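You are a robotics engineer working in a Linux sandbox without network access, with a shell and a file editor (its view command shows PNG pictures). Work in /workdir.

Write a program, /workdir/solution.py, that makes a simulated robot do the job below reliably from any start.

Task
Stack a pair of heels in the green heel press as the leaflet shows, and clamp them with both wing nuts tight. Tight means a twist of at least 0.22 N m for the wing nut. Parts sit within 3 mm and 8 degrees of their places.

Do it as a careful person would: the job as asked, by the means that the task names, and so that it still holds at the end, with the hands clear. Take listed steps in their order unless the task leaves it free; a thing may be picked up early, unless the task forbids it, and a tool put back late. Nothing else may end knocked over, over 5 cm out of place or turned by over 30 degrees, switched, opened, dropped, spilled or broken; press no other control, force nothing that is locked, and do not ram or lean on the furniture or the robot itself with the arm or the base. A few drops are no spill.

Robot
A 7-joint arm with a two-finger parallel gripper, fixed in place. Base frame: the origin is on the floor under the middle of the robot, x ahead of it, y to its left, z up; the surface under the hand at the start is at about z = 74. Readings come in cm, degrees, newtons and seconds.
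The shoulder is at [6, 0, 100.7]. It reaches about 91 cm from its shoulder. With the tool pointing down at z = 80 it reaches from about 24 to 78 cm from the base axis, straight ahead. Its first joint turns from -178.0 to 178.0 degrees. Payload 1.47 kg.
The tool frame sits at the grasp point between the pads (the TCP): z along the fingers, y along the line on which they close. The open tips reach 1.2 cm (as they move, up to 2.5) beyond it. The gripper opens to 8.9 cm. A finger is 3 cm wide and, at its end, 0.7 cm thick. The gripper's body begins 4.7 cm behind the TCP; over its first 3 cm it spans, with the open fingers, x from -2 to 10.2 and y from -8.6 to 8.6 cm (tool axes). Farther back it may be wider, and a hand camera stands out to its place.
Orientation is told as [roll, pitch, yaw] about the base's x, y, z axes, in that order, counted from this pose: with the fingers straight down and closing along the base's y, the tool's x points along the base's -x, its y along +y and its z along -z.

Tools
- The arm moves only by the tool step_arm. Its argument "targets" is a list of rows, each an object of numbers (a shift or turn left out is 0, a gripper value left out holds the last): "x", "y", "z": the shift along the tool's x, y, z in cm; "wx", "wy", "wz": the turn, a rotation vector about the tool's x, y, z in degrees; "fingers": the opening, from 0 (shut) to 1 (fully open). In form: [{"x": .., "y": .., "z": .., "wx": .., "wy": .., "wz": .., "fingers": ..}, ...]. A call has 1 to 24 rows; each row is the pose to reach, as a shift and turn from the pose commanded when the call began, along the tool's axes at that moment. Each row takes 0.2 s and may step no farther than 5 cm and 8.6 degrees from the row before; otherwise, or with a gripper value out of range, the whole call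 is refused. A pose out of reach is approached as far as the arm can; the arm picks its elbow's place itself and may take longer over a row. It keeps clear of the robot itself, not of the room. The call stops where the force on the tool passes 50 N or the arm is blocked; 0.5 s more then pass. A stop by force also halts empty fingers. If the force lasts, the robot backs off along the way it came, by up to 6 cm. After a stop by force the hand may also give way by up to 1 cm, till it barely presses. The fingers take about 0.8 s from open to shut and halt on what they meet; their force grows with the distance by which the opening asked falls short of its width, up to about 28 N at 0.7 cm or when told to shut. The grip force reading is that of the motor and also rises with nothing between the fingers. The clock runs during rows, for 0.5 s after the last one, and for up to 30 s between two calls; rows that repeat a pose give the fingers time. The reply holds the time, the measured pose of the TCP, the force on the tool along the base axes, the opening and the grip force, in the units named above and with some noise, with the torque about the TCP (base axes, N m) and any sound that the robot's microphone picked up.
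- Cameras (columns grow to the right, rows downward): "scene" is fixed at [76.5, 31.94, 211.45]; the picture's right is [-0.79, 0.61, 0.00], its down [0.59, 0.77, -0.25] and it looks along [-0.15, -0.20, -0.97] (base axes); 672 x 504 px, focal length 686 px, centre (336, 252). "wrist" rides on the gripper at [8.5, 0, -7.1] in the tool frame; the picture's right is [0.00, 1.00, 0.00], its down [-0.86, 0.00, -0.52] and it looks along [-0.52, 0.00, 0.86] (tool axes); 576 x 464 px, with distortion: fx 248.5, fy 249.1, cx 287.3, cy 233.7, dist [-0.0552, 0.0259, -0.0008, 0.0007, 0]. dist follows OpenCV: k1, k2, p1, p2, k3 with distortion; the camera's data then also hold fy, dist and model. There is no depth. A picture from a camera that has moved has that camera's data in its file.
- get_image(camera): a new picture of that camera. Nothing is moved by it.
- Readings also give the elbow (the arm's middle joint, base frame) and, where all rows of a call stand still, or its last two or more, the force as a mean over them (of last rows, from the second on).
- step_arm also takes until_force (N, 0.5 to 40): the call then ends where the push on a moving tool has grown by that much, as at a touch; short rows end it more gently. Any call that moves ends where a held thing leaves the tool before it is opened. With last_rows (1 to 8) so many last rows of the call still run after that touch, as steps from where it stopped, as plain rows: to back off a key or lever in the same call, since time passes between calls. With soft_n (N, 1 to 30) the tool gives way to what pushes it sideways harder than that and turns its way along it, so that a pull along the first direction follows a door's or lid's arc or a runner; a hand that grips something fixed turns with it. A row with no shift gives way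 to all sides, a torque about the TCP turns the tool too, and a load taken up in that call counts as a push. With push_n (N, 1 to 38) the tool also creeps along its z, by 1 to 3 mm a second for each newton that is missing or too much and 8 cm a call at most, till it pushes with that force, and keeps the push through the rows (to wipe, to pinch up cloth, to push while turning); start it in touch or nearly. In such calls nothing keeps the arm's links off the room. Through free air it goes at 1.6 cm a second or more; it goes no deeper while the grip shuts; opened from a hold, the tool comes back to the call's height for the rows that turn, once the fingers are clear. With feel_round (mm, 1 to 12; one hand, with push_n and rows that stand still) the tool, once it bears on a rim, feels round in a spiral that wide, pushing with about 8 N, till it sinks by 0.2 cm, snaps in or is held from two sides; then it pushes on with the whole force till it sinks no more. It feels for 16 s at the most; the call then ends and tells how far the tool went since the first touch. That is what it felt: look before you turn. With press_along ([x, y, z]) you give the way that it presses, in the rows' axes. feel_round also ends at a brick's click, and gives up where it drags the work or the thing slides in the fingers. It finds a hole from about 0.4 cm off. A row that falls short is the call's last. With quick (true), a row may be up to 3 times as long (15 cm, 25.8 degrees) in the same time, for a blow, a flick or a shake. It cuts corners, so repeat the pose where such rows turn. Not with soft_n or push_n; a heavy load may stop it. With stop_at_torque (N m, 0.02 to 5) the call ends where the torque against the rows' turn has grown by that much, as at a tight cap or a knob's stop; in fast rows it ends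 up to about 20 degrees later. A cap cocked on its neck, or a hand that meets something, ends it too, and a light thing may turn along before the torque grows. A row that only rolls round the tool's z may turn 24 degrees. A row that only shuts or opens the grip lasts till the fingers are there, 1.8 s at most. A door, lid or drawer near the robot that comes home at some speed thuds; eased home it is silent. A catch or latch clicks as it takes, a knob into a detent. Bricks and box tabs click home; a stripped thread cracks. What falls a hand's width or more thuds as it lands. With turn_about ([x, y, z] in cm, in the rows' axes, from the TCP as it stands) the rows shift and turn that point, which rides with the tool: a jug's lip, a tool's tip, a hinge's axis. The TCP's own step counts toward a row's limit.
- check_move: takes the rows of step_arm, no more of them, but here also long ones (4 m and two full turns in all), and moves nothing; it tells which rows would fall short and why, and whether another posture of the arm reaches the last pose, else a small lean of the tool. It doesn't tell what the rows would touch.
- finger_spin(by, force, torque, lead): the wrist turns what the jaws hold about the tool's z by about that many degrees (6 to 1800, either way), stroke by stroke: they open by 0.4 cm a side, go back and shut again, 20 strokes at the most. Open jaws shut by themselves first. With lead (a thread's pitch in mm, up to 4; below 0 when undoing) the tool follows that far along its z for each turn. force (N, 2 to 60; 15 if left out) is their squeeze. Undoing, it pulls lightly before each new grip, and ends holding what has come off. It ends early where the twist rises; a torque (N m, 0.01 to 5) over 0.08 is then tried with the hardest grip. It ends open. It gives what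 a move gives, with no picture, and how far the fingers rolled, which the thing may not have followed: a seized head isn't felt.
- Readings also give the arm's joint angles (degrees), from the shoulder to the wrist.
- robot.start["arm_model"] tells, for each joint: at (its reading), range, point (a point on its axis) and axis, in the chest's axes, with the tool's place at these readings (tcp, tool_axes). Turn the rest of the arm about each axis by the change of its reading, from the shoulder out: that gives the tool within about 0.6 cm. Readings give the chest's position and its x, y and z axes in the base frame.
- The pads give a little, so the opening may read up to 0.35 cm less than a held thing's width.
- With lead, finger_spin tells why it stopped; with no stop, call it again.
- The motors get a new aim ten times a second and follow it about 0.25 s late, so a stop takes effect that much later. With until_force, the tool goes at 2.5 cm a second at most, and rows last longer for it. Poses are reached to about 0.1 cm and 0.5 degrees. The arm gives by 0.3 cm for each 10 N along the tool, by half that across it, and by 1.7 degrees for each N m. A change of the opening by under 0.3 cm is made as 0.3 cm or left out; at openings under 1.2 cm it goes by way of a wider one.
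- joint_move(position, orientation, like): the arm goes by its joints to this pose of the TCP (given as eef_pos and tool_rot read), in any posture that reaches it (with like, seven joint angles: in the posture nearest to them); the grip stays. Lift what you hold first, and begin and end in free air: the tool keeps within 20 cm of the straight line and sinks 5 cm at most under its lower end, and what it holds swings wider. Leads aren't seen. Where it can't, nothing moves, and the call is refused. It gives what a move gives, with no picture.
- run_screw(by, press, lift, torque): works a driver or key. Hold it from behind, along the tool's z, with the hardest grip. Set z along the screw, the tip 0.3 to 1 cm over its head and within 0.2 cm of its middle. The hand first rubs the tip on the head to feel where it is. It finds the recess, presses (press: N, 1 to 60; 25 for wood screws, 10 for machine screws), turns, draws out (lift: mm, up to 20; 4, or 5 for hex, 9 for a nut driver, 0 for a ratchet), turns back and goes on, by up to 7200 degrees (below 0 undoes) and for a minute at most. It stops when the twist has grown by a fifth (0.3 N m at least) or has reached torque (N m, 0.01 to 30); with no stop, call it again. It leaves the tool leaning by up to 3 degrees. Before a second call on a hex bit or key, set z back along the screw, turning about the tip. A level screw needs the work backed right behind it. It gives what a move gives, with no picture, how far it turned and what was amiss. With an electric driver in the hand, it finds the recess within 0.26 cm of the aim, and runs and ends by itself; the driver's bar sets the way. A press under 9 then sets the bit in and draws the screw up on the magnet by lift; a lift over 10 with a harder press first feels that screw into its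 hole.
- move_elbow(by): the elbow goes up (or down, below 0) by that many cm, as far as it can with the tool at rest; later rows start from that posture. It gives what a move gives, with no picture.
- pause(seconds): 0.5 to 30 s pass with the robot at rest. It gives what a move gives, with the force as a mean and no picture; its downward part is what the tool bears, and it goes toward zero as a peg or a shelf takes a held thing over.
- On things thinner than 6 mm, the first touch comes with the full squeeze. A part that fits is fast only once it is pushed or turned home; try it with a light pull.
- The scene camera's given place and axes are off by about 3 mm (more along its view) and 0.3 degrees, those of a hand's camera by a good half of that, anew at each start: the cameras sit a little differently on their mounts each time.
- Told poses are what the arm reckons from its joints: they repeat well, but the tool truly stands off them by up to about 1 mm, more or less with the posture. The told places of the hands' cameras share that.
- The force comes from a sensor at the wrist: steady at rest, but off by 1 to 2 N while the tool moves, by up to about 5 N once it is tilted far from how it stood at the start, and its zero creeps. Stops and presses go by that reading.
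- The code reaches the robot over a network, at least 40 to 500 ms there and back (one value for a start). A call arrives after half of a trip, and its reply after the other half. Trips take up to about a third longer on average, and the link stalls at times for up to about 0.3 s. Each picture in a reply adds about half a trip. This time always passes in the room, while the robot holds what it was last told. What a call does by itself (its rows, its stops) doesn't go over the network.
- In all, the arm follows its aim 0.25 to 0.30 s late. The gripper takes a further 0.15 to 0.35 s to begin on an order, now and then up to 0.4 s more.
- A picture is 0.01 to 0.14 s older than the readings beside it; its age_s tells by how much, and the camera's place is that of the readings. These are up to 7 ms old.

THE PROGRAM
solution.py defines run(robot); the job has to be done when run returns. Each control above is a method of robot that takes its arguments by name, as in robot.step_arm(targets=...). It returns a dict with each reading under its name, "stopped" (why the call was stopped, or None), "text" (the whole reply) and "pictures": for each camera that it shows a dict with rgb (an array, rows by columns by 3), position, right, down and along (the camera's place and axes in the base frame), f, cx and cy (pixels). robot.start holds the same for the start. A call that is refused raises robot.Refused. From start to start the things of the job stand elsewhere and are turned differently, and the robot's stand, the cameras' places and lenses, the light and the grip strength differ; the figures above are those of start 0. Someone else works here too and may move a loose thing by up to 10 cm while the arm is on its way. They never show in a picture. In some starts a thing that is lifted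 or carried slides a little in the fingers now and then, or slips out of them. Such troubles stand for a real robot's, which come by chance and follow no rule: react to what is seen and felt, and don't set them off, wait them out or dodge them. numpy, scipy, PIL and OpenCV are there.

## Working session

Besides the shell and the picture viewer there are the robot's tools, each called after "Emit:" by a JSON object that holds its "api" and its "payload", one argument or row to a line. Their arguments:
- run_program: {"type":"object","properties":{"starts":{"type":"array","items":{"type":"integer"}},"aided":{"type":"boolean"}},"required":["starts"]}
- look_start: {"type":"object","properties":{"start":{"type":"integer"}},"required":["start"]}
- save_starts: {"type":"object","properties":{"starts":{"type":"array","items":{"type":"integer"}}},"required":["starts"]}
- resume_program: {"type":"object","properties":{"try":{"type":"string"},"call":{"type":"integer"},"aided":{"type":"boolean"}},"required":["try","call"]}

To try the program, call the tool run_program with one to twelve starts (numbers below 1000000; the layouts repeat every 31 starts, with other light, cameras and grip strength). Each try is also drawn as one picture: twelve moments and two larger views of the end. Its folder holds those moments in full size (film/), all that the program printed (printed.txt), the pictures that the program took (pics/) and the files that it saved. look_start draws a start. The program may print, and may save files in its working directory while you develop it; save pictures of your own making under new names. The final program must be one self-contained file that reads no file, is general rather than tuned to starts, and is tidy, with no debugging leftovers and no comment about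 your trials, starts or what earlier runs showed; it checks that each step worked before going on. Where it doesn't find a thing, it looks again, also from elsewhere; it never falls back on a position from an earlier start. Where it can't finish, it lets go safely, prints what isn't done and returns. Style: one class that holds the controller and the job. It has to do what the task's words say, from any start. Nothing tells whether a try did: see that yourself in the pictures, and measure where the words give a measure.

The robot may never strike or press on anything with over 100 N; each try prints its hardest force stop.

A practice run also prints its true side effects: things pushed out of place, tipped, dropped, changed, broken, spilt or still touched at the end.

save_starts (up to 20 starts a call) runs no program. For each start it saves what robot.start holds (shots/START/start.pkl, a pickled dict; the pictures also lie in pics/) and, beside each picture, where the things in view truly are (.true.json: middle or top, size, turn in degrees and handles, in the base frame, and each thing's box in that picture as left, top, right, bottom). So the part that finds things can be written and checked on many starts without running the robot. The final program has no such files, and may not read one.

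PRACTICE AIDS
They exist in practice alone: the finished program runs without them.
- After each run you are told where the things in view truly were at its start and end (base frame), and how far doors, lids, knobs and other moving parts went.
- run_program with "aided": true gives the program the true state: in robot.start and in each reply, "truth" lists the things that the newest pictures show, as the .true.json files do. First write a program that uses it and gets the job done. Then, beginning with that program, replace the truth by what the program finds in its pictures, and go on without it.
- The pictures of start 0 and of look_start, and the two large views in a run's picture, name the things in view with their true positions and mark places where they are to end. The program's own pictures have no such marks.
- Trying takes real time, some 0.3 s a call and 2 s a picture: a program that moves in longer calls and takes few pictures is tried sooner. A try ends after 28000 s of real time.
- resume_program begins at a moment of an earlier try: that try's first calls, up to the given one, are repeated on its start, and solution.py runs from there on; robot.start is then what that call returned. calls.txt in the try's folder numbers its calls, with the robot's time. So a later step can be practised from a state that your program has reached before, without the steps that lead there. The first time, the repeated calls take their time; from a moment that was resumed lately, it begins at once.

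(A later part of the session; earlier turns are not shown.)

```bash
cd /workdir && cat src/c_vision.py
```

```text
# ----------------------------------------------------------------------------- vision

TO_TONES = np.array([[1 / 3, 1, 0], [1 / 3, -1, 1], [1 / 3, 0, -1]], np.float32)


def make_view(picture, mount=None, tool=None, opening=None):
    """A picture with its camera. For the wrist camera the gripper's own image is masked.

    `tones` holds the logarithms of brightness, of red over green and of green over blue,
    each counted from that of the bench.
    """
    rgb = np.asarray(picture["rgb"], np.float32)
    axes = np.c_[picture["right"], picture["down"], picture["along"]]
    told = frame(Rotation.from_matrix(axes).as_matrix(), picture["position"])
    view = SimpleNamespace(
        rgb=rgb, tones=np.log(rgb + 8) @ TO_TONES, told=told, tool=tool,
        eye=told if mount is None else told @ mount,
        focal=np.array([picture["f"], picture.get("fy") or picture["f"]]),
        centre=np.array([picture["cx"], picture["cy"]]),
        lens=np.zeros(5) if picture.get("dist") is None else np.array(picture["dist"]),
        usable=np.zeros(rgb.shape[:2], np.uint8))
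    view.usable[2:-2, 2:-2] = 1
    if tool is not None:
        view.usable[int(project(view, carry(tool, [2.0, 0, -4.7]))[1]) - 22:] = 0
        for piece in finger_pieces(opening):
            hide(view, carry(tool, piece))
    view.tones -= bench_tones(view)
    return view


def bench_tones(view):
    """The usual tones of the wooden bench in a picture."""
    tones = cv2.blur(view.tones, (5, 5))[::4, ::4][view.usable[::4, ::4] > 0]
    usual = np.array([np.median(tones[:, 0]), 0.15, 0.27])
    for spread, share in ((0.13, 75), (0.09, 75), (0.06, 50), (0.05, 50)):
        wooden = (abs(tones - usual) < (0.45 if share == 50 else 2, spread, spread)).all(1)
        if wooden.sum() > 50:
            usual = np.r_[np.percentile(tones[wooden, 0], share), np.median(tones[wooden, 1:], 0)]
    return usual.astype(np.float32)


def project(view, points):
    local = (points - view.eye[:3, 3]) @ view.eye[:3, :3]
    depth = np.maximum(local[..., 2], 0.5)
    x, y = np.clip(local[..., 0] / depth, -3, 3), np.clip(local[..., 1] / depth, -3, 3)
    k1, k2, p1, p2, k3 = view.lens
    r2 = x * x + y * y
    gain = 1 + r2 * (k1 + r2 * (k2 + r2 * k3))
    bent = np.stack([x * gain + 2 * p1 * x * y + p2 * (r2 + 2 * x * x),
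                     y * gain + p1 * (r2 + 2 * y * y) + 2 * p2 * x * y], -1)
    return bent * view.focal + view.centre


def hide(view, points):
    """Mark the image of a convex body as not to be used."""
    few = points[::len(points) // 13 + 1]
    points = np.r_[points, np.linspace(few[None], few[:, None], 9).reshape(-1, 3)]
    local = carry(inverse(view.eye), points)
    points = points[np.linalg.norm(local[:, :2], axis=1) < 2.8 * local[:, 2]]
    if len(points) > 2:
        hull = cv2.convexHull(project(view, points).round().astype(np.int32))
        cv2.fillConvexPoly(view.usable, hull, 0)
        cv2.polylines(view.usable, [hull], True, 0, 5)


def hide_thing(view, kind, pose, margin=0.0):
    for piece in MODELS[kind].pieces:
        points = carry(pose, piece)
        hide(view, points + margin * unit((points - points.mean(0)) * (1, 1, 0)))


def copy(view):
    """The same view with a mask of its own."""
    return SimpleNamespace(**{**vars(view), "usable": view.usable.copy()})


def sample(image, pixels, how=cv2.INTER_LINEAR):
    """Image values at an array of pixel positions; zero outside the image."""
    pixels = np.asarray(pixels, np.float32)
    rows = pixels.reshape(-1, pixels.shape[-2], 2)
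    return cv2.remap(image, rows, None, how).reshape(pixels.shape[:-1] + image.shape[2:])


def in_sight(view, points):
    return sample(view.usable, project(view, points), cv2.INTER_NEAREST) > 0


def plan_view(view, centre, half, cell):
    """The picture as seen from straight above, on the level plane through `centre`."""
    count = int(round(half / cell))
    steps = np.arange(-count, count + 1) * cell
    points = np.asarray(centre) + np.stack(np.broadcast_arrays(steps, steps[:, None], 0.0), -1)
    pixels = project(view, points)
    per_cell = cell * view.focal[0] / (view.eye[2, 3] - centre[2])
    tones = cv2.GaussianBlur(view.tones, (0, 0), max(0.4 * per_cell, 0.4))
    return sample(tones, pixels), sample(view.usable, pixels, cv2.INTER_NEAREST) > 0, points


def silhouette(pieces, eye):
    """Samples along the outline of a group of convex pieces, as seen from `eye`."""
    ahead = unit(-eye)
    side = unit(np.cross(ahead, UP + (0.13, 0.07, 0)))
    axes = np.c_[side, np.cross(side, ahead), ahead]

    def flatten(points):
        local = (points - eye) @ axes
        return local[:, :2] / local[:, 2:] * np.linalg.norm(eye)

    hulls = [ConvexHull(flatten(piece)) for piece in pieces]
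    rims = []
    for piece, hull in zip(pieces, hulls):
        rim = trace(piece[hull.vertices], 0.15, facing=-ahead)
        for other in hulls:
            if other is not hull:
                depth = flatten(rim[:, :3]) @ other.equations[:, :2].T + other.equations[:, 2]
                rim = rim[depth.max(1) > 0.06]
        rims.append(rim)
    return np.concatenate(rims)


def visible_edges(view, kind, pose):
    """The edge samples of a thing that face the camera, in the thing's own frame."""
    model = MODELS[kind]
    eye = carry(inverse(pose), view.eye[:3, 3])
    facing = (unit(eye - model.edges[:, :3]) * model.edges[:, 6:9]).sum(1)
    if kind == NUT:
        return np.r_[silhouette(model.pieces, eye), model.edges[facing > 0.4]]
    return model.edges[facing > 0.1]


def find_edges(view, points, tangents, styles, reach):
    """Search across each predicted edge: its pixel normal, the offset found and the contrast."""
    pixels = project(view, points)
    along = unit(project(view, points + 0.02 * tangents) - pixels)
    normals = np.c_[-along[:, 1], along[:, 0]]
    steps = np.arange(-np.ceil(reach) - 2, np.ceil(reach) + 2.1, 0.5)
    lines = pixels[:, None] + steps[:, None] * normals[:, None]
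    colours = sum(sample(view.rgb, lines + k * along[:, None]) for k in (-0.8, 0, 0.8)) / 3
    scale = colours.mean((1, 2))[:, None] + 25
    rise = colours[:, 5:-3] - colours[:, 3:-5]
    grey = colours.mean(2)
    contrast = np.sqrt(rise.mean(2) ** 2 + 6 * rise.var(2))
    contrast = np.where(styles[:, None] == HOLE, rise.mean(2), contrast)
    ridge = grey[:, 4:-4] - (grey[:, :-8] + grey[:, 8:]) / 2
    contrast = np.where(styles[:, None] == LINE, ridge, contrast) / scale
    steps = steps[4:-4]
    before, here, after = contrast[:, :-2], contrast[:, 1:-1], contrast[:, 2:]
    peaks = np.where((here >= before) & (here > after), np.maximum(here, 0), 0)
    best = (np.sqrt(peaks) * np.exp(-(steps[1:-1] / reach) ** 2)).argmax(1)
    pick = np.arange(len(best)), best
    bulge = np.minimum(before[pick] + after[pick] - 2 * here[pick], -1e-9)
    offsets = steps[1:-1][best] + np.clip(0.25 * (before[pick] - after[pick]) / bulge, -0.3, 0.3)
    return normals, offsets, peaks[pick]


def measure_edges(view, kind, pose, reach):
    """Edge points in sight, their offsets, contrasts, pixels per cm of shift and styles."""
    edges = visible_edges(view, kind, pose)
    edges = edges[in_sight(view, carry(pose, edges[:, :3]))] if len(edges) else edges
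    if len(edges) < 8:
        return None
    points = carry(pose, edges[:, :3])
    normals, offsets, contrast = find_edges(view, points, edges[:, 3:6] @ pose[:3, :3].T,
                                            edges[:, 9], reach)
    moved = project(view, points[:, None] + 0.01 * np.eye(3)) - project(view, points)[:, None]
    return points, offsets, contrast, np.einsum("nij,nj->ni", moved, normals) * 100, edges[:, 9]


def fit(views, kind, pose, spread, axes=np.eye(3), reaches=(5, 3.5, 2.5, 2, 2), mount_spread=None):
    """Move a thing's pose until its edges lie on those in the pictures.

    `spread` tells how far each shift and turn, along `axes`, may be off beforehand.
    With `mount_spread` the camera's place on the wrist is fitted too and set in the views.
    """
    spreads = np.r_[spread, np.zeros(6) if mount_spread is None else mount_spread] + 1e-5
    values = np.zeros(12)
    pivot = frame(axes, pose[:3, 3])
    if mount_spread is not None:
        values[6:] = untwist(inverse(views[0].told) @ views[0].eye)
    current = pose
    for reach in reaches:
        rows, offsets, weights = [], [], []
        for view in views:
            measured = measure_edges(view, kind, current, reach)
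            if measured is None:
                continue
            points, offset, contrast, slope, _ = measured
            about_thing = np.radians(np.cross(points - current[:3, 3], slope))
            about_eye = np.radians(np.cross(points - view.eye[:3, 3], slope))
            rows.append(np.c_[slope @ axes, about_thing @ axes,
                              -slope @ view.eye[:3, :3], -about_eye @ view.eye[:3, :3]])
            offsets.append(offset)
            weights.append(contrast ** 2 / (contrast ** 2 + 0.06 ** 2))
        if not rows:
            break
        rows, offsets, weights = map(np.concatenate, (rows, offsets, weights))
        step = np.zeros(12)
        for tolerance in (reach, reach / 2, reach / 4, reach / 5):
            trust = weights / (1 + ((offsets - rows @ step) / tolerance) ** 2) ** 2
            step = np.linalg.solve((rows.T * trust) @ rows + np.diag(spreads ** -2),
                                   (rows.T * trust) @ offsets - values / spreads ** 2)
        values += step
        current = pivot @ twist(values[:6]) @ inverse(pivot) @ pose
        if mount_spread is not None:
            for view in views:
                view.eye = view.told @ twist(values[6:])
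    return current


def support(view, kind, pose, style=None):
    """The share of a thing's edges in sight that the picture bears out, and the share in sight."""
    measured = measure_edges(view, kind, pose, 2.5)
    if measured is None:
        return 0.0, 0.0
    _, offsets, contrast, _, styles = measured
    agree = np.clip(contrast / 0.05 - 0.3, 0, 1) * np.exp(-offsets ** 2)
    all_styles = visible_edges(view, kind, pose)[:, 9]
    if style is not None:
        agree, all_styles = agree[styles == style], all_styles[all_styles == style]
    return agree.sum() / max(len(agree), 1), len(agree) / max(len(all_styles), 1)


def edge_field(tones, seen):
    """For twelve directions, how clearly an edge runs that way at each cell of a plan view."""
    tones = tones * np.array([1, 1.6, 1.6], np.float32)
    dx, dy = (cv2.Sobel(tones, cv2.CV_32F, *order, scale=0.125) for order in ((1, 0), (0, 1)))
    xx, yy, xy = (dx * dx).sum(2), (dy * dy).sum(2), (dx * dy).sum(2)
    gain = cv2.erode(seen.astype(np.uint8), np.ones((3, 3))) / (xx + yy + np.float32(0.05 ** 2))
    return [((yy - xx) * np.float32(np.cos(angle)) - xy * np.float32(2 * np.sin(angle))) * gain
            for angle in np.radians(np.arange(0, 360, 30))]


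def sweep(field, cell, outlines, margin):
    """Slide outlines (points and tangents) over an edge field: best score and outline per cell."""
    size = field[0].shape[0] - 2 * margin
    best, which = np.full((size, size), -1, np.float32), np.zeros((size, size), int)
    for index, (points, tangents) in enumerate(outlines):
        cells = np.clip(np.round(points[:, :2] / cell).astype(int), -margin, margin) + margin
        ways = np.round(np.degrees(np.arctan2(tangents[:, 1], tangents[:, 0])) / 15).astype(int)
        total = np.zeros((size, size), np.float32)
        for (column, row), way in zip(cells.tolist(), (ways % 12).tolist()):
            total += field[way][row:row + size, column:column + size]
        total /= len(cells)
        which[total > best] = index
        best = np.maximum(best, total)
    return best, which


def summits(score, least, spacing, count):
    """Rows and columns of the highest local maxima of a score map."""
    top = cv2.dilate(score, np.ones((2 * spacing + 1,) * 2))
    rows, columns = np.nonzero((score >= top) & (score > least))
    return [(rows[i], columns[i]) for i in np.argsort(-score[rows, columns])[:count]]
```

```bash
cd /workdir && cat src/d_finding.py
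```

```text
# ---------------------------------------------------------------------------- finding

def ramp(values, zero, one):
    return np.clip((values - zero) / (one - zero), 0, 1)


def spot_press(view):
    """Likely poses of the press, best first: green patches of its size and shape."""
    cell = 0.5
    tones, seen, points = plan_view(view, (30, 0, BENCH_Z + PLATE_TOP), 80, cell)
    green = ramp(tones[..., 1], -0.19, -0.29) * ramp(tones[..., 2], -0.38, -0.3)
    green = np.where(seen, green, 0).astype(np.float32)
    middle = (len(green) - 1) / 2
    best, best_yaw = np.zeros_like(green), np.zeros_like(green)
    for yaw in range(0, 180, 3):
        aligned = cv2.getRotationMatrix2D((middle, middle), yaw, 1)
        turned = cv2.warpAffine(green, aligned, green.shape)
        inner, outer = (cv2.boxFilter(turned, -1, size, normalize=False)
                        for size in ((51, 19), (59, 27)))
        score = cv2.warpAffine((2 * inner - outer) / (51 * 19), aligned, green.shape,
                               flags=cv2.WARP_INVERSE_MAP | cv2.INTER_LINEAR)
        best_yaw[score > best] = yaw
        best = np.maximum(best, score)
    return [(best[at], shift(*points[at][:2], BENCH_Z) @ turn(Z, best_yaw[at]))
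            for at in summits(best, 0.25, 20, 3)]


def confirm_press(view, guess):
    """The press's pose, the right way round, if its white heel outlines show near the guess."""
    poses = [fit([view], PRESS, guess @ shift(x, y) @ turn(Z, yaw), (1, 1, 0.05, 0, 0, 3),
                 reaches=(7, 5, 3.5, 2.5, 2))
             for x, y, yaw in product((0, -1, 1), (0, -1, 1), (0, 180))]
    best = max(poses, key=lambda pose: support(view, PRESS, pose)[0])
    return best if support(view, PRESS, best)[0] > 0.5 else None


def spot_leaflets(views, press):
    """Poses of the cards that stand behind the press: paper within an outline, none round it."""
    lower = np.linspace(-19, 19, 12)[:, None] * (1, 0, 0) + (0, 0, 0.7)
    slope = np.array([0, 0.5, 0.866])
    side = np.linspace(1, 16, 8)[:, None] * slope + (21, 0, 0.7)
    rims = [(lower, 0.9 * slope), (side, (-0.9, 0, 0)), (side * (-1, 1, 1), (0.9, 0, 0))]
    places = box(np.arange(-80, 30, 0.75), np.arange(9, 30, 0.75), (0,))
    papers = [(ramp(tones[..., 2], -0.1, -0.18) * ramp(tones[..., 0], -0.9, -0.6))
              for tones in (cv2.GaussianBlur(view.tones, (0, 0), 1.2) for view in views)]
    rated = []
    for yaw in range(-9, 10, 3):
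        score = np.zeros(len(places))
        for rim, inward in rims:
            total = count = 0
            inner, outer = (carry(press, places[:, None] + carry(turn(Z, yaw), points))
                            for points in (rim + inward, rim - inward))
            for view, paper in zip(views, papers):
                inner_at, outer_at = project(view, inner), project(view, outer)
                seen = sample(view.usable, inner_at) * sample(view.usable, outer_at)
                total += (seen * (sample(paper, inner_at) - sample(paper, outer_at))).sum(1)
                count += seen.sum(1, dtype=float)
            score += total / (count + 3)
        rated += [(score[i], press @ shift(*places[i]) @ turn(Z, yaw))
                  for i in np.nonzero(score > 0.8)[0]]
    found = []
    for score, pose in sorted(rated, key=lambda entry: -entry[0]):
        if all(apart(pose, other) > 41 for other in found):
            found.append(fit(views, LEAFLET, pose, (0.7, 0.7, 0.2, 0, 0, 2)))
    return found


def outline_places(view, kinds, centre, half, height, yaws, cell, least, count):
    """Poses at which the top face of one of the kinds, at that height, matches the edges."""
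    margin = int(max(np.linalg.norm(MODELS[kind].outline, axis=1).max() for kind in kinds) / cell)
    tones, seen, points = plan_view(view, (*centre[:2], height), half + (margin + 1) * cell, cell)
    tried = list(product(kinds, yaws))
    outlines = [(carry(turn(Z, yaw), MODELS[kind].top[::2, :3]),
                 carry(turn(Z, yaw), MODELS[kind].top[::2, 3:6])) for kind, yaw in tried]
    score, which = sweep(edge_field(tones, seen), cell, outlines, margin + 1)
    places = []
    for row, column in summits(score, least, int(1.5 / cell), count):
        kind, yaw = tried[which[row, column]]
        x, y, _ = points[row + margin + 1, column + margin + 1]
        places.append(shift(x, y, height - MODELS[kind].thickness) @ turn(Z, yaw))
    return places


def face_tones(view, kind, pose):
    """The tones of a flat part's top face, its brightness counted from the bench round it."""
    model = MODELS[kind]
    rim = model.top[:, :3]
    inward = np.cross(UP, model.top[:, 3:6])
    face = carry(pose, np.r_[rim + 0.45 * inward, rim + 0.8 * inward])
    ring = carry(pose, np.r_[rim - 1.6 * inward, rim - 2.6 * inward, rim - 3.6 * inward])
    face, ring = (sample(view.tones, project(view, points))[in_sight(view, points)]
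                  for points in (face, ring))
    if len(face) < 10:
        return np.full(3, 9.0)
    bench = ring[(abs(ring[:, 1:]) < 0.09).all(1), 0]
    return np.median(face, 0) - (np.median(bench) if len(bench) > 10 else 0, 0, 0)


def colour_gap(tones, kind):
    return np.linalg.norm((tones - MODELS[kind].colour) / (0.35, 0.12, 0.13))


def sighting(view, kind, pose):
    """A part as one picture shows it; `trust` tells how well, and how much of it, is seen."""
    agree, seen = support(view, kind, pose)
    if kind == NUT:
        sound = agree > 0.45 and brass_overlap(view, pose) > 0.55
    else:
        holes, holes_seen = support(view, kind, pose, HOLE)
        sound = (agree > (0.55 if kind in LAYERS else 0.68) and holes > 0.35 and holes_seen > 0.4
                 and colour_gap(face_tones(view, kind, pose), kind) < 2.4)
    return SimpleNamespace(kind=kind, pose=pose, views=[view], agree=agree, seen=seen,
                           trust=agree * seen if sound and seen > 0.5 else 0.0)


def settle_flat(views, kind, pose):
    """Fit a flat part as lying level, or as propped up on something if that fits clearly better."""
    reaches = (6, 5, 3.5, 2.5, 2, 2)
    flat = fit(views, kind, pose, (0.5, 0.5, 0.05, 0, 0, 8), reaches=reaches)
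    propped = fit(views, kind, flat, (0.5, 0.5, 0.7, 4, 6, 3), flat[:3, :3], reaches)
    gain = np.mean([support(v, kind, propped)[0] - support(v, kind, flat)[0] for v in views])
    return propped if gain > (0.02 if kind == CAUL else 0.1) else flat


def spot_bars(view, kind, centre, half, bottoms):
    found = [sighting(view, kind, settle_flat([view], kind, pose)) for bottom in bottoms
             for pose in outline_places(view, [kind], centre, half, bottom + MODELS[kind].thickness,
                                        range(0, 180, 2), 0.25, 0.35, 3)
             if colour_gap(face_tones(view, kind, pose), kind) < 3]
    return sorted((part for part in found if part.trust), key=lambda part: -part.trust)[:1]


def spot_layers(view, centre, half, bottom):
    found = []
    for pose in outline_places(view, LAYERS, centre, half, bottom + LAYER_THICKNESS,
                               range(0, 360, 15), 0.2, 0.38, 25):
        tones = face_tones(view, LAYERS[-1], pose)
        kind = min(LAYERS, key=lambda kind: colour_gap(tones, kind))
        if colour_gap(tones, kind) < 2.6 and all(apart(pose, part.pose) > 3 for part in found):
            part = sighting(view, kind, settle_flat([view], kind, pose))
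            if part.trust:
                found.append(part)
    return found


def brass(view):
    """How much each pixel looks like brass."""
    if not hasattr(view, "brass"):
        _, red, yellow = np.moveaxis(cv2.GaussianBlur(view.tones, (0, 0), 0.7), 2, 0)
        likeness = ramp(yellow - 0.9 * red, 0.17, 0.3) * ramp(yellow, 0.15, 0.3)
        view.brass = cv2.morphologyEx(likeness, cv2.MORPH_CLOSE, np.ones((3, 3)))
    return view.brass * view.usable


def nut_image(view, pose, corner, size):
    image = np.zeros((size, size), np.uint8)
    for piece in MODELS[NUT].pieces:
        pixels = (project(view, carry(pose, piece)) - corner) * 16
        cv2.fillConvexPoly(image, cv2.convexHull(pixels.astype(np.int32)), 1, shift=4)
    return image


def nut_window(view, pose):
    """Corner and size of a square of the picture round a nut."""
    middle = carry(pose, (0, 0, 1.1))
    half = int(3.6 * view.focal[0] / ((middle - view.eye[:3, 3]) @ view.eye[:3, 2]).clip(5))
    return project(view, middle).round() - half, 2 * half + 1


def cut_out(image, corner, size):
    return cv2.warpAffine(image, np.c_[np.eye(2), -corner], (size, size))


def brass_overlap(view, pose):
    window = nut_window(view, pose)
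    drawn = nut_image(view, pose, *window) * cut_out(view.usable, *window)
    seen = cut_out(brass(view), *window)
    return (drawn * seen).sum() / max(np.maximum(drawn, seen).sum(), 1)


def on_level(view, pixel, height):
    """The point at a given height that shows at a pixel."""
    ray = cv2.undistortPoints(np.array([[(pixel - view.centre) / view.focal]]), np.eye(3),
                              view.lens)[0, 0]
    ray = view.eye[:3, :3] @ np.r_[ray, 1]
    return view.eye[:3, 3] + ray * (height - view.eye[2, 3]) / min(ray[2], -1e-3)


UPRIGHT = np.eye(4)
ON_ITS_SIDE = shift(0, 1.15, HUB_RADIUS) @ turn(X, 90)
WINGS_DOWN = shift(0, 0.33, 0) @ turn(X, 121) @ shift(0, HUB_RADIUS, -HUB_HEIGHT)
NUT_RESTS = (UPRIGHT, ON_ITS_SIDE, WINGS_DOWN, ON_ITS_SIDE @ turn(Z, 18),
             ON_ITS_SIDE @ turn(Z, -18))


def under_nut(pose):
    """The level frame under a nut's middle, from which its rests are counted."""
    x, y, _ = carry(pose, (0, 0, 1.15))
    bottom = min(carry(pose, piece)[:, 2].min() for piece in MODELS[NUT].pieces)
    if tilt(pose) < 45:
        return shift(x, y, bottom) @ turn(Z, heading(pose))
    return shift(x, y, bottom) @ turn(Z, np.degrees(np.arctan2(pose[0, 2], -pose[1, 2])))


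def settle_nut(views, unders):
    """The pose that fits best among all the ways in which a nut may rest on some frames."""
    poses = [fit(views, NUT, under @ rest, (0.4, 0.4, 0.05, 0, 0, 10))
             for under, rest in product(unders, NUT_RESTS)]
    return max(poses, key=lambda pose: sum(support(view, NUT, pose)[0] for view in views))


def spot_nuts(view, centre, half, bottom):
    _, _, stats, middles = cv2.connectedComponentsWithStats((brass(view) > 0.5).astype(np.uint8))
    found = []
    for area, middle in zip(stats[1:, cv2.CC_STAT_AREA], middles[1:]):
        x, y, _ = point = on_level(view, middle, bottom + 1)
        size = area * ((point - view.eye[:3, 3]) @ view.eye[:3, 2] / view.focal[0]) ** 2
        if not 1.8 < size < 14 or abs(point[:2] - centre[:2]).max() > half:
            continue
        unders = []
        for rest in NUT_RESTS[:3]:
            poses = []
            for yaw in range(0, 360, 15):
                pose = shift(x, y, bottom) @ turn(Z, yaw) @ rest
                corner, width = nut_window(view, pose)
                drawn = np.argwhere(nut_image(view, pose, corner, width)).mean(0)[::-1] + corner
                poses.append(shift(*(point - on_level(view, drawn, bottom + 1))) @ pose)
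            unders.append(max(poses, key=lambda pose: brass_overlap(view, pose)) @ inverse(rest))
        part = sighting(view, NUT, settle_nut([view], unders))
        if part.trust and all(apart(part.pose, other.pose) > 2 for other in found):
            found.append(part)
    return found


def sharpness(part):
    """How good a sighting is: much of the part seen, and from near by."""
    if not part.views:
        return 0.0
    return part.trust / np.linalg.norm(part.views[-1].eye[:3, 3] - part.pose[:3, 3])


def better_of(old, new):
    """What to believe of a part that is sighted again near its known place."""
    view, sharper = new.views[-1], max(old, new, key=sharpness)
    if old.kind not in LAYERS and old.views:
        views = old.views[-2:] + [view]
        if old.kind == NUT:
            pose = settle_nut(views, [under_nut(old.pose), under_nut(new.pose)])
        else:
            pose = settle_flat(views, old.kind, sharper.pose)
        both = sighting(view, old.kind, pose)
        if both.trust and both.agree > new.agree - 0.15:
            both.trust, both.views = max(old.trust, new.trust), views
            return both
    return new if sharpness(new) > 0.8 * sharpness(old) or apart(old.pose, new.pose) > 0.8 else old


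def lingers(view, part):
    """Whether a part's colour still shows at its known place."""
    if part.kind == NUT:
        return brass_overlap(view, part.pose) > 0.3
    return colour_gap(face_tones(view, part.kind, part.pose), part.kind) < 1.1


def looks_bare(tones, seen):
    """The cells of a plan view that have the bench's colour and no sharp edge."""
    slope = np.hypot(*(cv2.Sobel(tones[..., 0], cv2.CV_32F, *order, scale=0.125)
                       for order in ((1, 0), (0, 1))))
    odd = ((abs(tones[..., 1:]) > 0.085).any(2) | (slope > 0.11)) & seen
    odd = cv2.morphologyEx(odd.astype(np.uint8), cv2.MORPH_CLOSE, np.ones((3, 3)))
    return cv2.morphologyEx(odd, cv2.MORPH_OPEN, np.ones((3, 3))) == 0


def fit_in_hand(view, kind, tool, grip):
    """The pose of a held part and how well the picture bears it out."""
    pads = tool @ shift(z=1.9)
    best = 0.0, tool @ grip
    for slide, sink, swing in sorted(product((0, -0.6, 0.6), (0, 0.6, -0.6), (0, -18, 18)),
                                     key=np.count_nonzero):
        guess = pads @ shift(slide, 0, sink) @ turn(Y, swing) @ inverse(pads) @ tool @ grip
        pose = fit([view], kind, guess, (0.4, 0.2, 0.15, 2, 4, 5), tool[:3, :3],
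                   (12, 9, 6, 4, 3, 2.5, 2))
        agree, seen = support(view, kind, pose)
        if agree > best[0] and seen > 0.2:
            best = agree, pose
        if best[0] > 0.7:
            break
    return best[1], best[0]
```

```bash
cd /workdir && cat src/e_grasps.py
```

```text
# ----------------------------------------------------------------------------- grasps

HOVER = 7.0
TIP_GAP = 0.08
OUT_LEAN, BACK_LEAN, SELF_RIGHTING = 63, 32, 28
FREE_RUNNING, SNUG, TIGHT = 0.09, 0.2, 0.42
LEAD_IN, ROUND_THE_WINGS, WING_PLAY = 0.33, 5.8, 10
SEARCH_OFFSETS = np.r_[[[0, 0]], circle((0, 0), 0.16, 6), circle((0, 0), 0.3, 9)]


def solids_of(kind, pose):
    return [solid(carry(pose, piece)) for piece in MODELS[kind].pieces]


def pinch(base, yaw, lean, roll, span, low, cost, final=False):
    """A grasp round the origin of `base`, with the lowest point of the pads `low` above it.

    `span` is the part's width between the pads at their first touch.
    A `final` grasp is one that is good enough to mount the part with.
    """
    tip = tip_reach(span)
    tool = hand(yaw, lean) @ turn(X, roll) @ shift(PAD_HALF * np.clip(lean / 36, -1, 1), 0, -tip)
    pads = box((-PAD_HALF, PAD_HALF), (-span / 2 - 0.72, span / 2 + 0.72), (tip,))
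    tool = base @ raised(tool, low - carry(tool, pads)[:, 2].min())
    return SimpleNamespace(tool=tool, span=span, final=final,
                           cost=cost + 0.25 * abs(lean) + 0.5 * abs(roll))


def layer_grasps(kind, pose):
    """Across a heel layer from breast to back, from side to side or from a corner."""
    model = MODELS[kind]
    rim = model.top[:, :2]
    back_centre = np.array([0, BREAST_Y + model.length - model.width / 2])
    ways = [((0, 0), 90, 0), ((0, 0.2), 0, 3)]
    for corner in model.outline[:2]:
        towards = back_centre - corner
        ways.append((back_centre, np.degrees(np.arctan2(towards[1], towards[0])), 8))
    grasps = []
    for (through, way, cost), skew in product(ways, (0, -10, 10, -20, 20)):
        if abs(skew) > 10 and cost < 8:
            continue
        base = shift(*through) @ turn(Z, way + skew)
        local = carry(inverse(base), level(rim, 0))
        touched = local[abs(local[:, 1]) < PAD_HALF + 0.3, 0]
        base = pose @ base @ shift((touched.max() + touched.min()) / 2)
        for yaw, lean in product((-90, 90), (0, 12, 25, 36, 48) if abs(skew) <= 10 else (0,)):
            grasps.append(pinch(base, yaw, lean, 0, np.ptp(touched), TIP_GAP,
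                                cost + 0.6 * abs(skew), way == 90 and lean <= 12))
    return grasps


def bar_grasps(kind, pose):
    """Across the caul or the bar, best a little off its middle, so that one hole stays in view."""
    model = MODELS[kind]
    grasps = []
    for yaw, along, lean, roll in product((0, 180), (2, 4, 0, -2, -4, 6, -6), (0, 12, 25, 36),
                                          (0, -6, 6, -12, 12, -20, 20)):
        low = 0.4 * model.thickness - 0.24 - 0.85 * (model.width + 0.72) * np.radians(abs(roll))
        grasps.append(pinch(pose @ turn(Z, yaw) @ shift(along), 0, lean, roll, model.width, low,
                            2.5 * abs(along - 2) + 0.7 * abs(roll), abs(along) < 5))
    return grasps


def is_rolled(pose):
    """Whether a nut lies with one wing up and the other on the bench."""
    return abs(pose[2, 0]) > 0.15


def nut_grasps(pose):
    """By the hub if it stands; if it lies, by the wing tips, so that it can be stood up."""
    if tilt(pose) < 45:
        return [pinch(pose, yaw + skew, lean, 0, WING_SPAN if yaw % 180 else 2 * HUB_RADIUS,
                      TIP_GAP if yaw % 180 or lean else 0.3, 0.6 * abs(skew) + yaw % 180 / 20,
                      not (yaw % 180 or lean or skew))
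                for yaw, skew, lean in product((0, 90, 180, 270), (0, -12, 12), (0, 15, 30, 45))]
    under = under_nut(pose)
    grasps = [pinch(under, yaw + skew, lean, 0, 2.3 + 0.04 * abs(skew), TIP_GAP,
                    15 + 0.6 * abs(skew))
              for yaw, skew, lean in product((0, 180), (0, -12, 12), (0, 15, 30, 45))]
    if not is_rolled(pose):
        ways = [(90, lean, 0.45) for lean in (OUT_LEAN, 55, 45, 32, 15, 0)]
        ways += [(-90, -10, -0.2), (-90, 0, -0.15)] + [(-90, lean, 0.45) for lean in (15, 30, 45)]
        for yaw, lean, back in ways:
            left = max(tilt(pose) - (lean + BACK_LEAN if yaw > 0 else OUT_LEAN - lean), 0)
            grasps.append(pinch(under @ shift(y=-back), yaw, lean, 0, WING_SPAN, TIP_GAP,
                                0.8 * min(left, 30) - 0.25 * abs(lean), left < SELF_RIGHTING))
    return grasps


def makeshift_grasps(kind, pose):
    """From any side and on any bit of a small part, for where there is little room."""
    points = carry(pose, MODELS[kind].skin)
    under = shift(*points.mean(0)[:2], points[:, 2].min())
    grasps = []
    for yaw, lean, roll, back in product(range(0, 360, 15), range(-45, 61, 15), (0, -8, 8),
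                                         (0, 1, 2, -1, -2)):
        base = under @ turn(Z, yaw) @ shift(back)
        local = carry(inverse(pinch(base, 0, lean, 0, 3, TIP_GAP, 0).tool), points)
        local = local[(abs(local[:, 0]) < PAD_HALF) & (local[:, 2] < tip_reach(3))]
        if len(local) < 10:
            continue
        left, right = local[local[:, 1].argsort()[[0, -1]]]
        span, middle = right[1] - left[1], (right[1] + left[1]) / 2
        slant = np.hypot(*(right - left)[::2]) / span
        if span > 0.8 and span * abs(roll) < 26:
            grasps.append(pinch(base @ shift(y=-middle), 0, lean, roll, span, TIP_GAP,
                                25 + 8 * abs(back) + 25 * slant))
    return grasps


def ways_to_rest(kind):
    """How a part may be set down on a place: its pose when let go, its pose at rest, a cost."""
    ways = [(UPRIGHT, UPRIGHT, 0)]
    if kind == NUT:
        for side, rock in product((-1, 1), (8, 16, 22, SELF_RIGHTING)):
            rim = shift(y=-side * HUB_RADIUS)
            ways.append((rim @ turn(X, side * rock) @ inverse(rim), UPRIGHT, 3 * rock))
        ways += [(rest @ turn(Z, half), rest, 500)
                 for rest, half in product((ON_ITS_SIDE, WINGS_DOWN), (0, 180))]
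    return [(turn(Z, yaw) @ release, turn(Z, yaw) @ rest, cost)
            for yaw in range(0, 360, 15) for release, rest, cost in ways]


def grasps_for(kind, pose):
    if kind == NUT:
        return nut_grasps(pose)
    return layer_grasps(kind, pose) if kind in LAYERS else bar_grasps(kind, pose)


def finger_gap(tool, opening, obstacles):
    return gaps(carry(tool, finger_probes(opening)), obstacles).min()


def tip_height(tool, opening):
    """How far the fingertips are above the bench."""
    return carry(tool, finger_probes(opening))[:, 2].min() - BENCH_Z


def arm_gap(joints, obstacles):
    balls = arm_balls(joints)
    return (np.minimum(gaps(balls[:, :3], obstacles), balls[:, 2] - BENCH_Z) - balls[:, 3]).min()


def working_posture(tool, obstacles, hover=HOVER):
    """A posture for a tool pose that is clear of everything and can be come down to, or None."""
    above = posture(raised(tool, hover))
    joints = None if above is None else posture(tool, above)
    if joints is None or abs(joints - above)[1::2].max() > 30 or strain(joints) > 90:
        return None
    return joints if min(arm_gap(joints, obstacles), arm_gap(above, obstacles)) > 0.3 else None


def bearing(pose):
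    """The direction in which a place lies from the shoulder."""
    x, y, _ = pose[:3, 3] - SHOULDER
    return np.degrees(np.arctan2(y, x))


def on_stud(stud, roll, height=0.0):
    """The tool pose that holds a nut on a stud by its hub, the wrist rolled clockwise by `roll`."""
    tips = BAR_TOP - STUD_TOP + 0.45 + height
    return shift(*carry(stud, (0, 0, tips + tip_reach(2 * HUB_RADIUS)))) @ hand(bearing(stud) - roll)


def entry_height(kind, seat, press):
    """How far above its seat a part meets the tips of its pins or studs."""
    return press[2, 3] + (PIN_TOP if kind in LAYERS else STUD_TOP) - seat[2, 3]
```

```bash
cd /workdir && sed -n 1,420p src/f_job.py
```

```text
# -------------------------------------------------------------------------------- job

MAP_CELL, MAP_HALF = 0.5, 100
SURVEY_PLACES = ((17, 8), (17, -15), (-17, -15), (-17, 8))
FARTHER_PLACES = ((0, 9), (0, -14), (-27, 20), (27, 20), (28, -5), (-32, -3), (0, -30),
                  (-26, -28), (24, -28))


class Mishap(Exception):
    """A step that did not work."""


class HeelPressJob:
    def __init__(self, robot):
        self.robot = robot
        self.mount, self.chance = np.eye(4), np.random.default_rng(0)
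        self.press = self.rack = self.held = None
        self.leaflets, self.loose, self.stacked = [], [], []
        self.bad_grasps, self.trail, self.falls = [], [], {}
        self.bare = np.zeros((int(2 * MAP_HALF / MAP_CELL) + 1,) * 2, np.int8)
        self.clutter = self.bare < 0
        self.note(robot.start)

    # ---- controller

    def note(self, reply):
        """Take over the readings of a reply; tell why its call was stopped, if it was."""
        axes = Rotation.from_euler("xyz", reply["tool_rot"], degrees=True).as_matrix()
        self.tool = frame(axes, reply["eef_pos"]) @ TOOL_DOWN
        self.joints = np.array(reply["joint angles"], float)
        self.opening = reply["grip_width"]
        self.force = np.array(reply["wrist_force"], float)
        self.torque = np.array(reply["wrist_torque"], float)
        if self.held is not None and (self.opening < self.held.width * 0.6 - 0.2
                                      or "left the tool" in (reply["stopped"] or "")):
            kind, self.held = self.held.kind, None
            self.falls[kind] = np.r_[self.tool[:2, 3], BENCH_Z]
            raise Mishap(f"the {kind} slipped out of the fingers")
        return reply["stopped"]

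    def run_rows(self, steps, opening=None, **options):
        """Go through shifts and turns, given in the tool's own axes, in one call."""
        rows = [dict(zip(("x", "y", "z", "wx", "wy", "wz"), map(float, step))) for step in steps]
        if opening is not None:
            for row in rows:
                row["fingers"] = float(np.clip(opening / FULL_OPENING, 0, 1))
        try:
            return self.note(self.robot.step_arm(targets=rows, **options))
        except self.robot.Refused as refusal:
            raise Mishap(f"a move was refused ({refusal})") from None

    def glide(self, goal, step=2.0, **options):
        """Move straight to a tool pose; tell why it stopped short, if it did."""
        while True:
            way = untwist(inverse(self.tool) @ goal)
            count = int(max(np.linalg.norm(way[:3]) / step, np.linalg.norm(way[3:]) / 7)) + 1
            shares = np.minimum(np.arange(1, min(count + 1, 24) + 1) / count, 1)
            stopped = self.run_rows(shares[:, None] * way, **options)
            if stopped or count <= 24:
                return stopped

    def lower(self, height, step, force):
        """Bring the tool straight down to a height; tell whether it met something first."""
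        return bool(self.glide(raised(self.tool, height - self.tool[2, 3]), step,
                               until_force=force))

    def rise(self, height):
        self.glide(raised(self.tool, height), 1.5)

    def set_fingers(self, opening):
        self.run_rows(np.zeros((1, 6)), opening)

    def move_joints(self, joints):
        """Go straight to a posture by the joints; tell whether the robot agreed to it."""
        path = np.array([forward(q)[:3, 3] for q in np.linspace(self.joints, joints, 9)])
        swing = np.linalg.norm(path - np.linspace(path[0], path[-1], 9), axis=1).max()
        if swing > 14 or path[:, 2].min() < min(path[0, 2], path[-1, 2]) - 3:
            return self.move_joints((self.joints + joints) / 2) and self.move_joints(joints)
        goal = forward(joints)
        angles = Rotation.from_matrix((goal @ TOOL_DOWN)[:3, :3]).as_euler("xyz", degrees=True)
        try:
            reply = self.robot.joint_move(position=goal[:3, 3].tolist(),
                                          orientation=angles.tolist(), like=joints.tolist())
        except self.robot.Refused:
            return False
        if self.note(reply):
            raise Mishap("the arm was stopped on its way")
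        return True

    def obstacles(self, without=()):
        """All that is known to stand on the bench, and the robot's own column."""
        solids = [solid(prism(circle(SHOULDER[:2], 7.5), BENCH_Z, SHOULDER[2] + 5))]
        if self.press is None:
            return bundle([solid(prism(rectangle(200, 200), BENCH_Z, BENCH_Z + 28))])
        solids += solids_of(PRESS, self.press)
        if self.rack is not None:
            solids += solids_of(RACK, self.rack)
        for card in self.leaflets:
            solids += solids_of(LEAFLET, card)
            solids.append(solid(carry(card, box((-150, 150), (20, 90), (0, 100)))))
        for part in self.loose + self.stacked:
            if not any(part is other for other in without):
                solids += solids_of(part.kind, part.pose)
        return bundle(solids)

    def clearance(self, joints, obstacles):
        """The least gap round the arm, the fingers and what they hold, in a posture."""
        points = finger_probes(self.opening)
        if self.held is not None:
            points = np.r_[points, carry(self.held.grip, MODELS[self.held.kind].skin)]
        points = carry(forward(joints), points)
        return min(gaps(points, obstacles).min(), points[:, 2].min() - BENCH_Z,
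                   arm_gap(joints, obstacles) + 0.5)

    def route(self, goal, detour):
        """Postures that lead to a goal posture clear of everything, or None."""
        obstacles = self.obstacles()
        ends = [self.clearance(joints, obstacles) for joints in (self.joints, goal)]

        def clear(first, last, margin):
            count = int(abs(last - first).max() / 2.5) + 3
            return all(self.clearance(joints, obstacles) > margin
                       for joints in np.linspace(first, last, count)[1:-1])

        def ways_up(joints, margin):
            tool = forward(joints)
            inward = unit((SHOULDER - tool[:3, 3]) * (1, 1, 0))
            ways = [(0, [])]
            for height, pull in product((4, 8, 14, 22, 30), (0, 0.4)):
                via = posture(shift(*(height * (UP + pull * inward))) @ tool, joints)
                if (via is not None and abs(via - joints).max() < 70 and ways[-1][0] < height
                        and clear(joints, via, min(margin - 0.3, 1.5))):
                    ways.append((height, [via]))
            return ways

        if not detour and min(ends) > 1 and clear(self.joints, goal, min(min(ends) - 0.1, 2.0)):
            return [goal]
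        outs, backs = ways_up(self.joints, ends[0]), ways_up(goal, ends[1])
        for (_, out), (_, back) in sorted(product(outs, backs), key=lambda p: p[0][0] + p[1][0]):
            if not detour and clear(([self.joints] + out)[-1], (back + [goal])[0], 1.8):
                return out + back + [goal]
        for spread in np.linspace(5, 45, 150):
            out, back = (ways[self.chance.integers(len(ways))][1] for ways in (outs, backs))
            first, last = ([self.joints] + out)[-1], (back + [goal])[0]
            via = (first + (last - first) * self.chance.random(7)
                   + self.chance.normal(0, spread, 7) * (1, 0.6, 0.3, 0.6, 0.3, 0.3, 0))
            via = via.clip(*JOINT_RANGE.T)
            if (self.clearance(via, obstacles) > 5
                    and clear(first, via, 1.8) and clear(via, last, 1.8)):
                return out + [via] + back + [goal]
        return None

    def travel(self, goal):
        """Go to a posture by a clear route; tell whether that could be done.

        Where there is none, the arm first goes back along the way it last came.
        """
        refused = False
        for _ in range(0 if goal is None else 7):
            route = self.route(goal, refused)
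            if route is not None:
                self.trail = [self.joints] + route[:-1]
                if all(self.move_joints(joints) for joints in route):
                    return True
                refused, self.trail = True, []
            elif not (self.trail and self.can_retrace() and self.move_joints(self.trail.pop())):
                break
        return False

    def can_retrace(self):
        obstacles = self.obstacles()
        return all(self.clearance(joints, obstacles) > 0.5
                   for joints in np.linspace(self.joints, self.trail[-1], 30)[5:])

    # ---- looking

    def picture(self):
        reply = self.robot.get_image(camera="wrist")
        return make_view(reply["pictures"]["wrist"], self.mount, self.tool, self.opening)

    def scene_picture(self):
        return make_view(self.robot.get_image(camera="scene")["pictures"]["scene"])

    def aim_camera(self, target, distance, yaws=range(0, 360, 30), leans=(31, 15, 45, 0)):
        """Bring the wrist camera to look at a point; tell whether that could be done."""
        obstacles, options = self.obstacles(), []
        for yaw, lean in product(yaws, leans):
            tool = hand(yaw, lean)
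            tool[:3, 3] = target - carry(tool, CAMERA_AT + distance * CAMERA_LOOK)
            joints = posture(tool)
            if joints is not None and self.clearance(joints, obstacles) > 2.5:
                options.append((strain(joints) + 0.3 * abs(joints - self.joints).max()
                                + 3 * abs(lean - leans[0]), joints))
        options.sort(key=lambda option: option[0])
        return any(self.travel(joints) for _, joints in options[:5])

    def find_press(self):
        """Find the press and the leaflets; then calibrate the wrist camera on the press."""
        views = [make_view(self.robot.start["pictures"]["scene"]),
                 make_view(self.robot.start["pictures"]["wrist"], None, self.tool, self.opening)]
        elsewhere = [(45, 0), (35, -35), (35, 35), (0, -45), (0, 45)]
        while self.press is None:
            for guess in [pose for view in views for _, pose in spot_press(view)][:4]:
                if self.aim_camera(guess[:3, 3], 46):
                    views = [self.scene_picture(), self.picture()]
                    self.press = confirm_press(views[1], guess)
                if self.press is not None:
                    break
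            else:
                if not elsewhere:
                    raise Mishap("the heel press was not found")
                self.aim_camera(np.r_[elsewhere.pop(0), BENCH_Z], 50)
                views = [self.scene_picture(), self.picture()]
        self.leaflets = spot_leaflets(views, self.press)
        plate, close = carry(self.press, (0, 0, PLATE_TOP)), []
        for yaw in heading(self.press) + np.array([0, 90, 180, 270]):
            if self.aim_camera(plate, 20, (yaw - 20, yaw, yaw + 20), (15, 0, 31)):
                close.append(self.picture())
        self.press = fit(views[1:] + close, PRESS, self.press, (0.5, 0.5, 0.15, 0, 0, 1),
                         reaches=(7, 5, 4, 3, 2.5, 2, 2),
                         mount_spread=(0.2, 0.2, 0.25, 0.2, 0.2, 0.2))
        self.mount = inverse(views[1].told) @ views[1].eye
        for view in views[1:] + close:
            self.observe(view)

    def observe(self, view=None):
        """Bring what is known of the loose parts up to date with a wrist picture."""
        view = view or self.picture()
        centre = on_level(view, view.centre, BENCH_Z)
        half = min(view.eye[2, 3] - BENCH_Z + 6, 34)
        covered = [(LEAFLET, card) for card in self.leaflets] + [(PRESS, self.press)]
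        covered += [(part.kind, part.pose) for part in self.stacked]
        if self.held is not None:
            covered.append((self.held.kind, self.tool @ self.held.grip))
        for kind, pose in covered:
            hide_thing(view, kind, pose)
        rest = copy(view)
        for kind, bottoms in ((CAUL, (0, RACK_TOP)), (BAR, (RACK_TOP, 0))):
            if self.needed(kind):
                self.merge(view, [kind], spot_bars(view, kind, centre, half,
                                                   BENCH_Z + np.array(bottoms)))
        for part in self.parts(CAUL) + self.parts(BAR):
            hide_thing(rest, part.kind, part.pose)
        kinds = [kind for kind in LAYERS if self.needed(kind)]
        if kinds:
            self.merge(rest, kinds, spot_layers(rest, centre, half, BENCH_Z))
        self.merge(rest, [NUT], spot_nuts(rest, centre, half, BENCH_Z))
        self.find_rack(rest)
        self.map_bench(copy(rest), centre, half)

    def parts(self, kind):
        return [part for part in self.loose if part.kind == kind]

    def needed(self, kind):
        """How many parts of a kind should still be lying about."""
        taken = self.stacked + [self.held] * (self.held is not None)
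        return WANTED[kind] - sum(part.kind == kind for part in taken)

    def merge(self, view, kinds, found):
        """Update the loose parts of some kinds with their sightings in one picture."""
        for kind in kinds:
            fresh = [part for part in found if part.kind == kind]
            for old in self.parts(kind):
                agree, seen = support(view, kind, old.pose)
                new = next((part for part in fresh if apart(part.pose, old.pose) < 2), None)
                if new is not None:
                    fresh = [part for part in fresh if part is not new]
                    vars(old).update(vars(better_of(old, new)))
                elif seen > 0.7 and agree < 0.3 and not lingers(view, old):
                    self.forget(old)
            for new in fresh:
                known = self.parts(kind)
                if len(known) >= self.needed(kind) > 0:
                    old = min(known, key=lambda part: apart(part.pose, new.pose))
                    if new.trust < min(old.trust, 0.7):
                        continue
                    self.forget(old)
                self.loose.append(new)

    def forget(self, part):
        self.loose = [other for other in self.loose if other is not part]

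    def find_rack(self, view):
        """Follow the rest that the bar lies on."""
        guesses = [] if self.rack is None else [self.rack]
        for bar in self.parts(BAR):
            under = shift(*bar.pose[:2, 3], BENCH_Z) @ turn(Z, heading(bar.pose))
            guesses += sorted((under @ shift(y=side * RACK_AHEAD) for side in (-1, 1)),
                              key=lambda pose: apart(pose, self.press))
        if self.rack is None and guesses:
            self.rack = guesses[0]
        rated = []
        for guess in guesses:
            pose = fit([view], RACK, guess, (0.3, 0.3, 0, 0, 0, 1.5))
            agree, seen = support(view, RACK, pose)
            if agree > 0.55 and seen > 0.3:
                rated.append((agree * seen, pose))
        if rated:
            self.rack = max(rated, key=lambda entry: entry[0])[1]

    def map_bench(self, view, centre, half):
        """Mark where a picture shows bare bench (1) and where something unknown (-1)."""
        for part in self.loose:
            hide_thing(view, part.kind, part.pose, 0.5)
        if self.rack is not None:
            hide_thing(view, RACK, self.rack, 0.5)
        middle = np.round(centre[:2] / MAP_CELL) * MAP_CELL
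        tones, seen, points = plan_view(view, np.r_[middle, BENCH_Z], half, MAP_CELL)
        bare = looks_bare(tones, seen)
        seen &= (abs(points[..., :2]) < MAP_HALF).all(2)
        self.bare[self.map_cells(points[seen])] = np.where(bare[seen], 1, -1)
        bench = cv2.morphologyEx((self.bare > 0).astype(np.uint8), cv2.MORPH_OPEN, np.ones((7, 7)))
        if bench.any():
            cv2.fillConvexPoly(bench, cv2.convexHull(cv2.findNonZero(bench)), 1)
        self.clutter = (cv2.erode(bench, np.ones((3, 3))) > 0) & (self.bare < 0)

    @staticmethod
    def map_cells(points):
        cells = np.round((points[..., :2].clip(-MAP_HALF, MAP_HALF) + MAP_HALF) / MAP_CELL)
        return cells[..., 1].astype(int), cells[..., 0].astype(int)

    def look_at(self, point, distance=30):
        if self.aim_camera(point, distance):
            self.observe()

    def survey(self):
        for place in SURVEY_PLACES:
            self.look_at(carry(self.press, (*place, 0)), 32)

    def search(self, kind):
        """Look from more places, and under the caul, until all parts of a kind are known."""
        def done():
            return len(self.parts(kind)) >= self.needed(kind)

        if kind in self.falls and not done():
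            self.look_at(self.falls.pop(kind), 26)
        for caul in [] if done() else self.parts(CAUL):
            if caul.pose[2, 3] > BENCH_Z + 0.2:
                self.move_away(caul)
        for place in FARTHER_PLACES + SURVEY_PLACES:
            if not done():
                self.look_at(carry(self.press, (*place, 0)), 26)

    # ---- picking up and setting down

    def seats(self, kind):
        """The poses in which the next part of a kind may end."""
        taken = [part.pose for part in self.stacked if part.kind == kind]
        height = PLATE_TOP + LAYER_THICKNESS * (LAYERS.index(kind) if kind in LAYERS else 5)
        if kind in LAYERS:
            seats = [self.press @ shift(x, HEEL_Y, height) for x in (-HEEL_X, HEEL_X)]
        elif kind == NUT:
            seats = [self.press @ shift(x, 0, STUD_TOP) for x in (-STUD_X, STUD_X)]
        else:
            height += MODELS[CAUL].thickness * (kind == BAR)
            seats = [self.press @ shift(z=height) @ turn(Z, yaw) for yaw in (0, 180)]
        return [seat for seat in seats if all(apart(seat, pose) > 2 for pose in taken)]

    def best_seat(self, kind, grip, span, obstacles):
        """The seat that is easiest to reach with a grip, with its posture and cost; or None."""
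        options = []
        for seat in self.seats(kind):
            tool = seat @ inverse(grip)
            joints = working_posture(tool, obstacles, entry_height(kind, seat, self.press) + 2)
            drops = [drop for drop in (0, 0.3, 0.6)
                     if finger_gap(raised(tool, drop + 0.4), span + 1.2, obstacles) > 0.2]
            if joints is not None and drops:
                cost = (0.1 * strain(joints) + 3 * max(0, 2 - arm_gap(joints, obstacles))
                        + 25 * drops[0])
                options.append(SimpleNamespace(pose=seat, joints=joints, drop=drops[0], cost=cost))
        return min(options, key=lambda option: option.cost, default=None)

    def risk(self, joints, opening):
        """A cost for coming low over places where something unknown shows on the bench."""
        fingers = carry(forward(joints), finger_probes(opening))
        balls = arm_balls(joints)
        balls = balls[balls[:, 2] - balls[:, 3] < BENCH_Z + 8]
        rims = balls[:, None, :2] + balls[:, None, 3:] * circle((0, 0), 0.7, 6)
        points = np.r_[fingers[fingers[:, 2] < BENCH_Z + 4.5, :2], rims.reshape(-1, 2)]
        return min(2 * self.clutter[self.map_cells(points)].sum(), 30)

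    def best_grasp(self, kind, pose, grasps, obstacles):
        """The best of some grasps that fits in among the obstacles, or None."""
        if gaps(carry(pose, MODELS[kind].skin) + (0, 0, 0.5), obstacles).min() < -0.5:
            return None
        best = None
        for grasp in grasps:
            if apart(grasp.tool, self.tool) < 2.5 and alike(raised(grasp.tool, HOVER), self.tool):
                grasp.cost -= 10
        for grasp in sorted(grasps, key=lambda g: g.cost + 40 * (not g.final)):
            cost = grasp.cost + 40 * (not grasp.final)
            if best is not None and cost >= best.cost:
                break
            for spare in (1.5, 1.1, 0.7):
                grasp.opening = min(grasp.span + spare, FULL_OPENING)
                if finger_gap(raised(grasp.tool, 0.3), grasp.opening, obstacles) > 0.2 + spare / 4:
                    break
            gap = min(finger_gap(grasp.tool, grasp.opening, obstacles),
                      finger_gap(grasp.tool, grasp.span, obstacles))
            fits = gap > 0.15 and tip_height(grasp.tool, grasp.span) > -0.2
            joints = working_posture(grasp.tool, obstacles) if fits else None
            if joints is None:
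                continue
            cost += (10 * (1.5 - spare) + 25 * max(0, 0.6 - gap) + (strain(joints) / 17) ** 2
                     + self.risk(joints, grasp.opening)
                     + 50 * sum(alike(grasp.tool, tool) for tool in self.bad_grasps))
            if grasp.final and kind != NUT:
                seat = self.best_seat(kind, inverse(grasp.tool) @ pose, grasp.span, obstacles)
                grasp.final = seat is not None
                cost += seat.cost if grasp.final else 40
            if best is None or cost < best.cost:
                best, grasp.cost, grasp.joints = grasp, cost, joints
        return best

    def plan_for(self, part, *without):
        """The grasp to take a part with, were some other parts not there; or None."""
        kind, pose, obstacles = part.kind, part.pose, self.obstacles((part,) + without)
        grasp = self.best_grasp(kind, pose, grasps_for(kind, pose), obstacles)
        if kind not in (CAUL, BAR) and (grasp is None or grasp.cost > 75):
            grasps = grasps_for(kind, pose) + makeshift_grasps(kind, pose)
```

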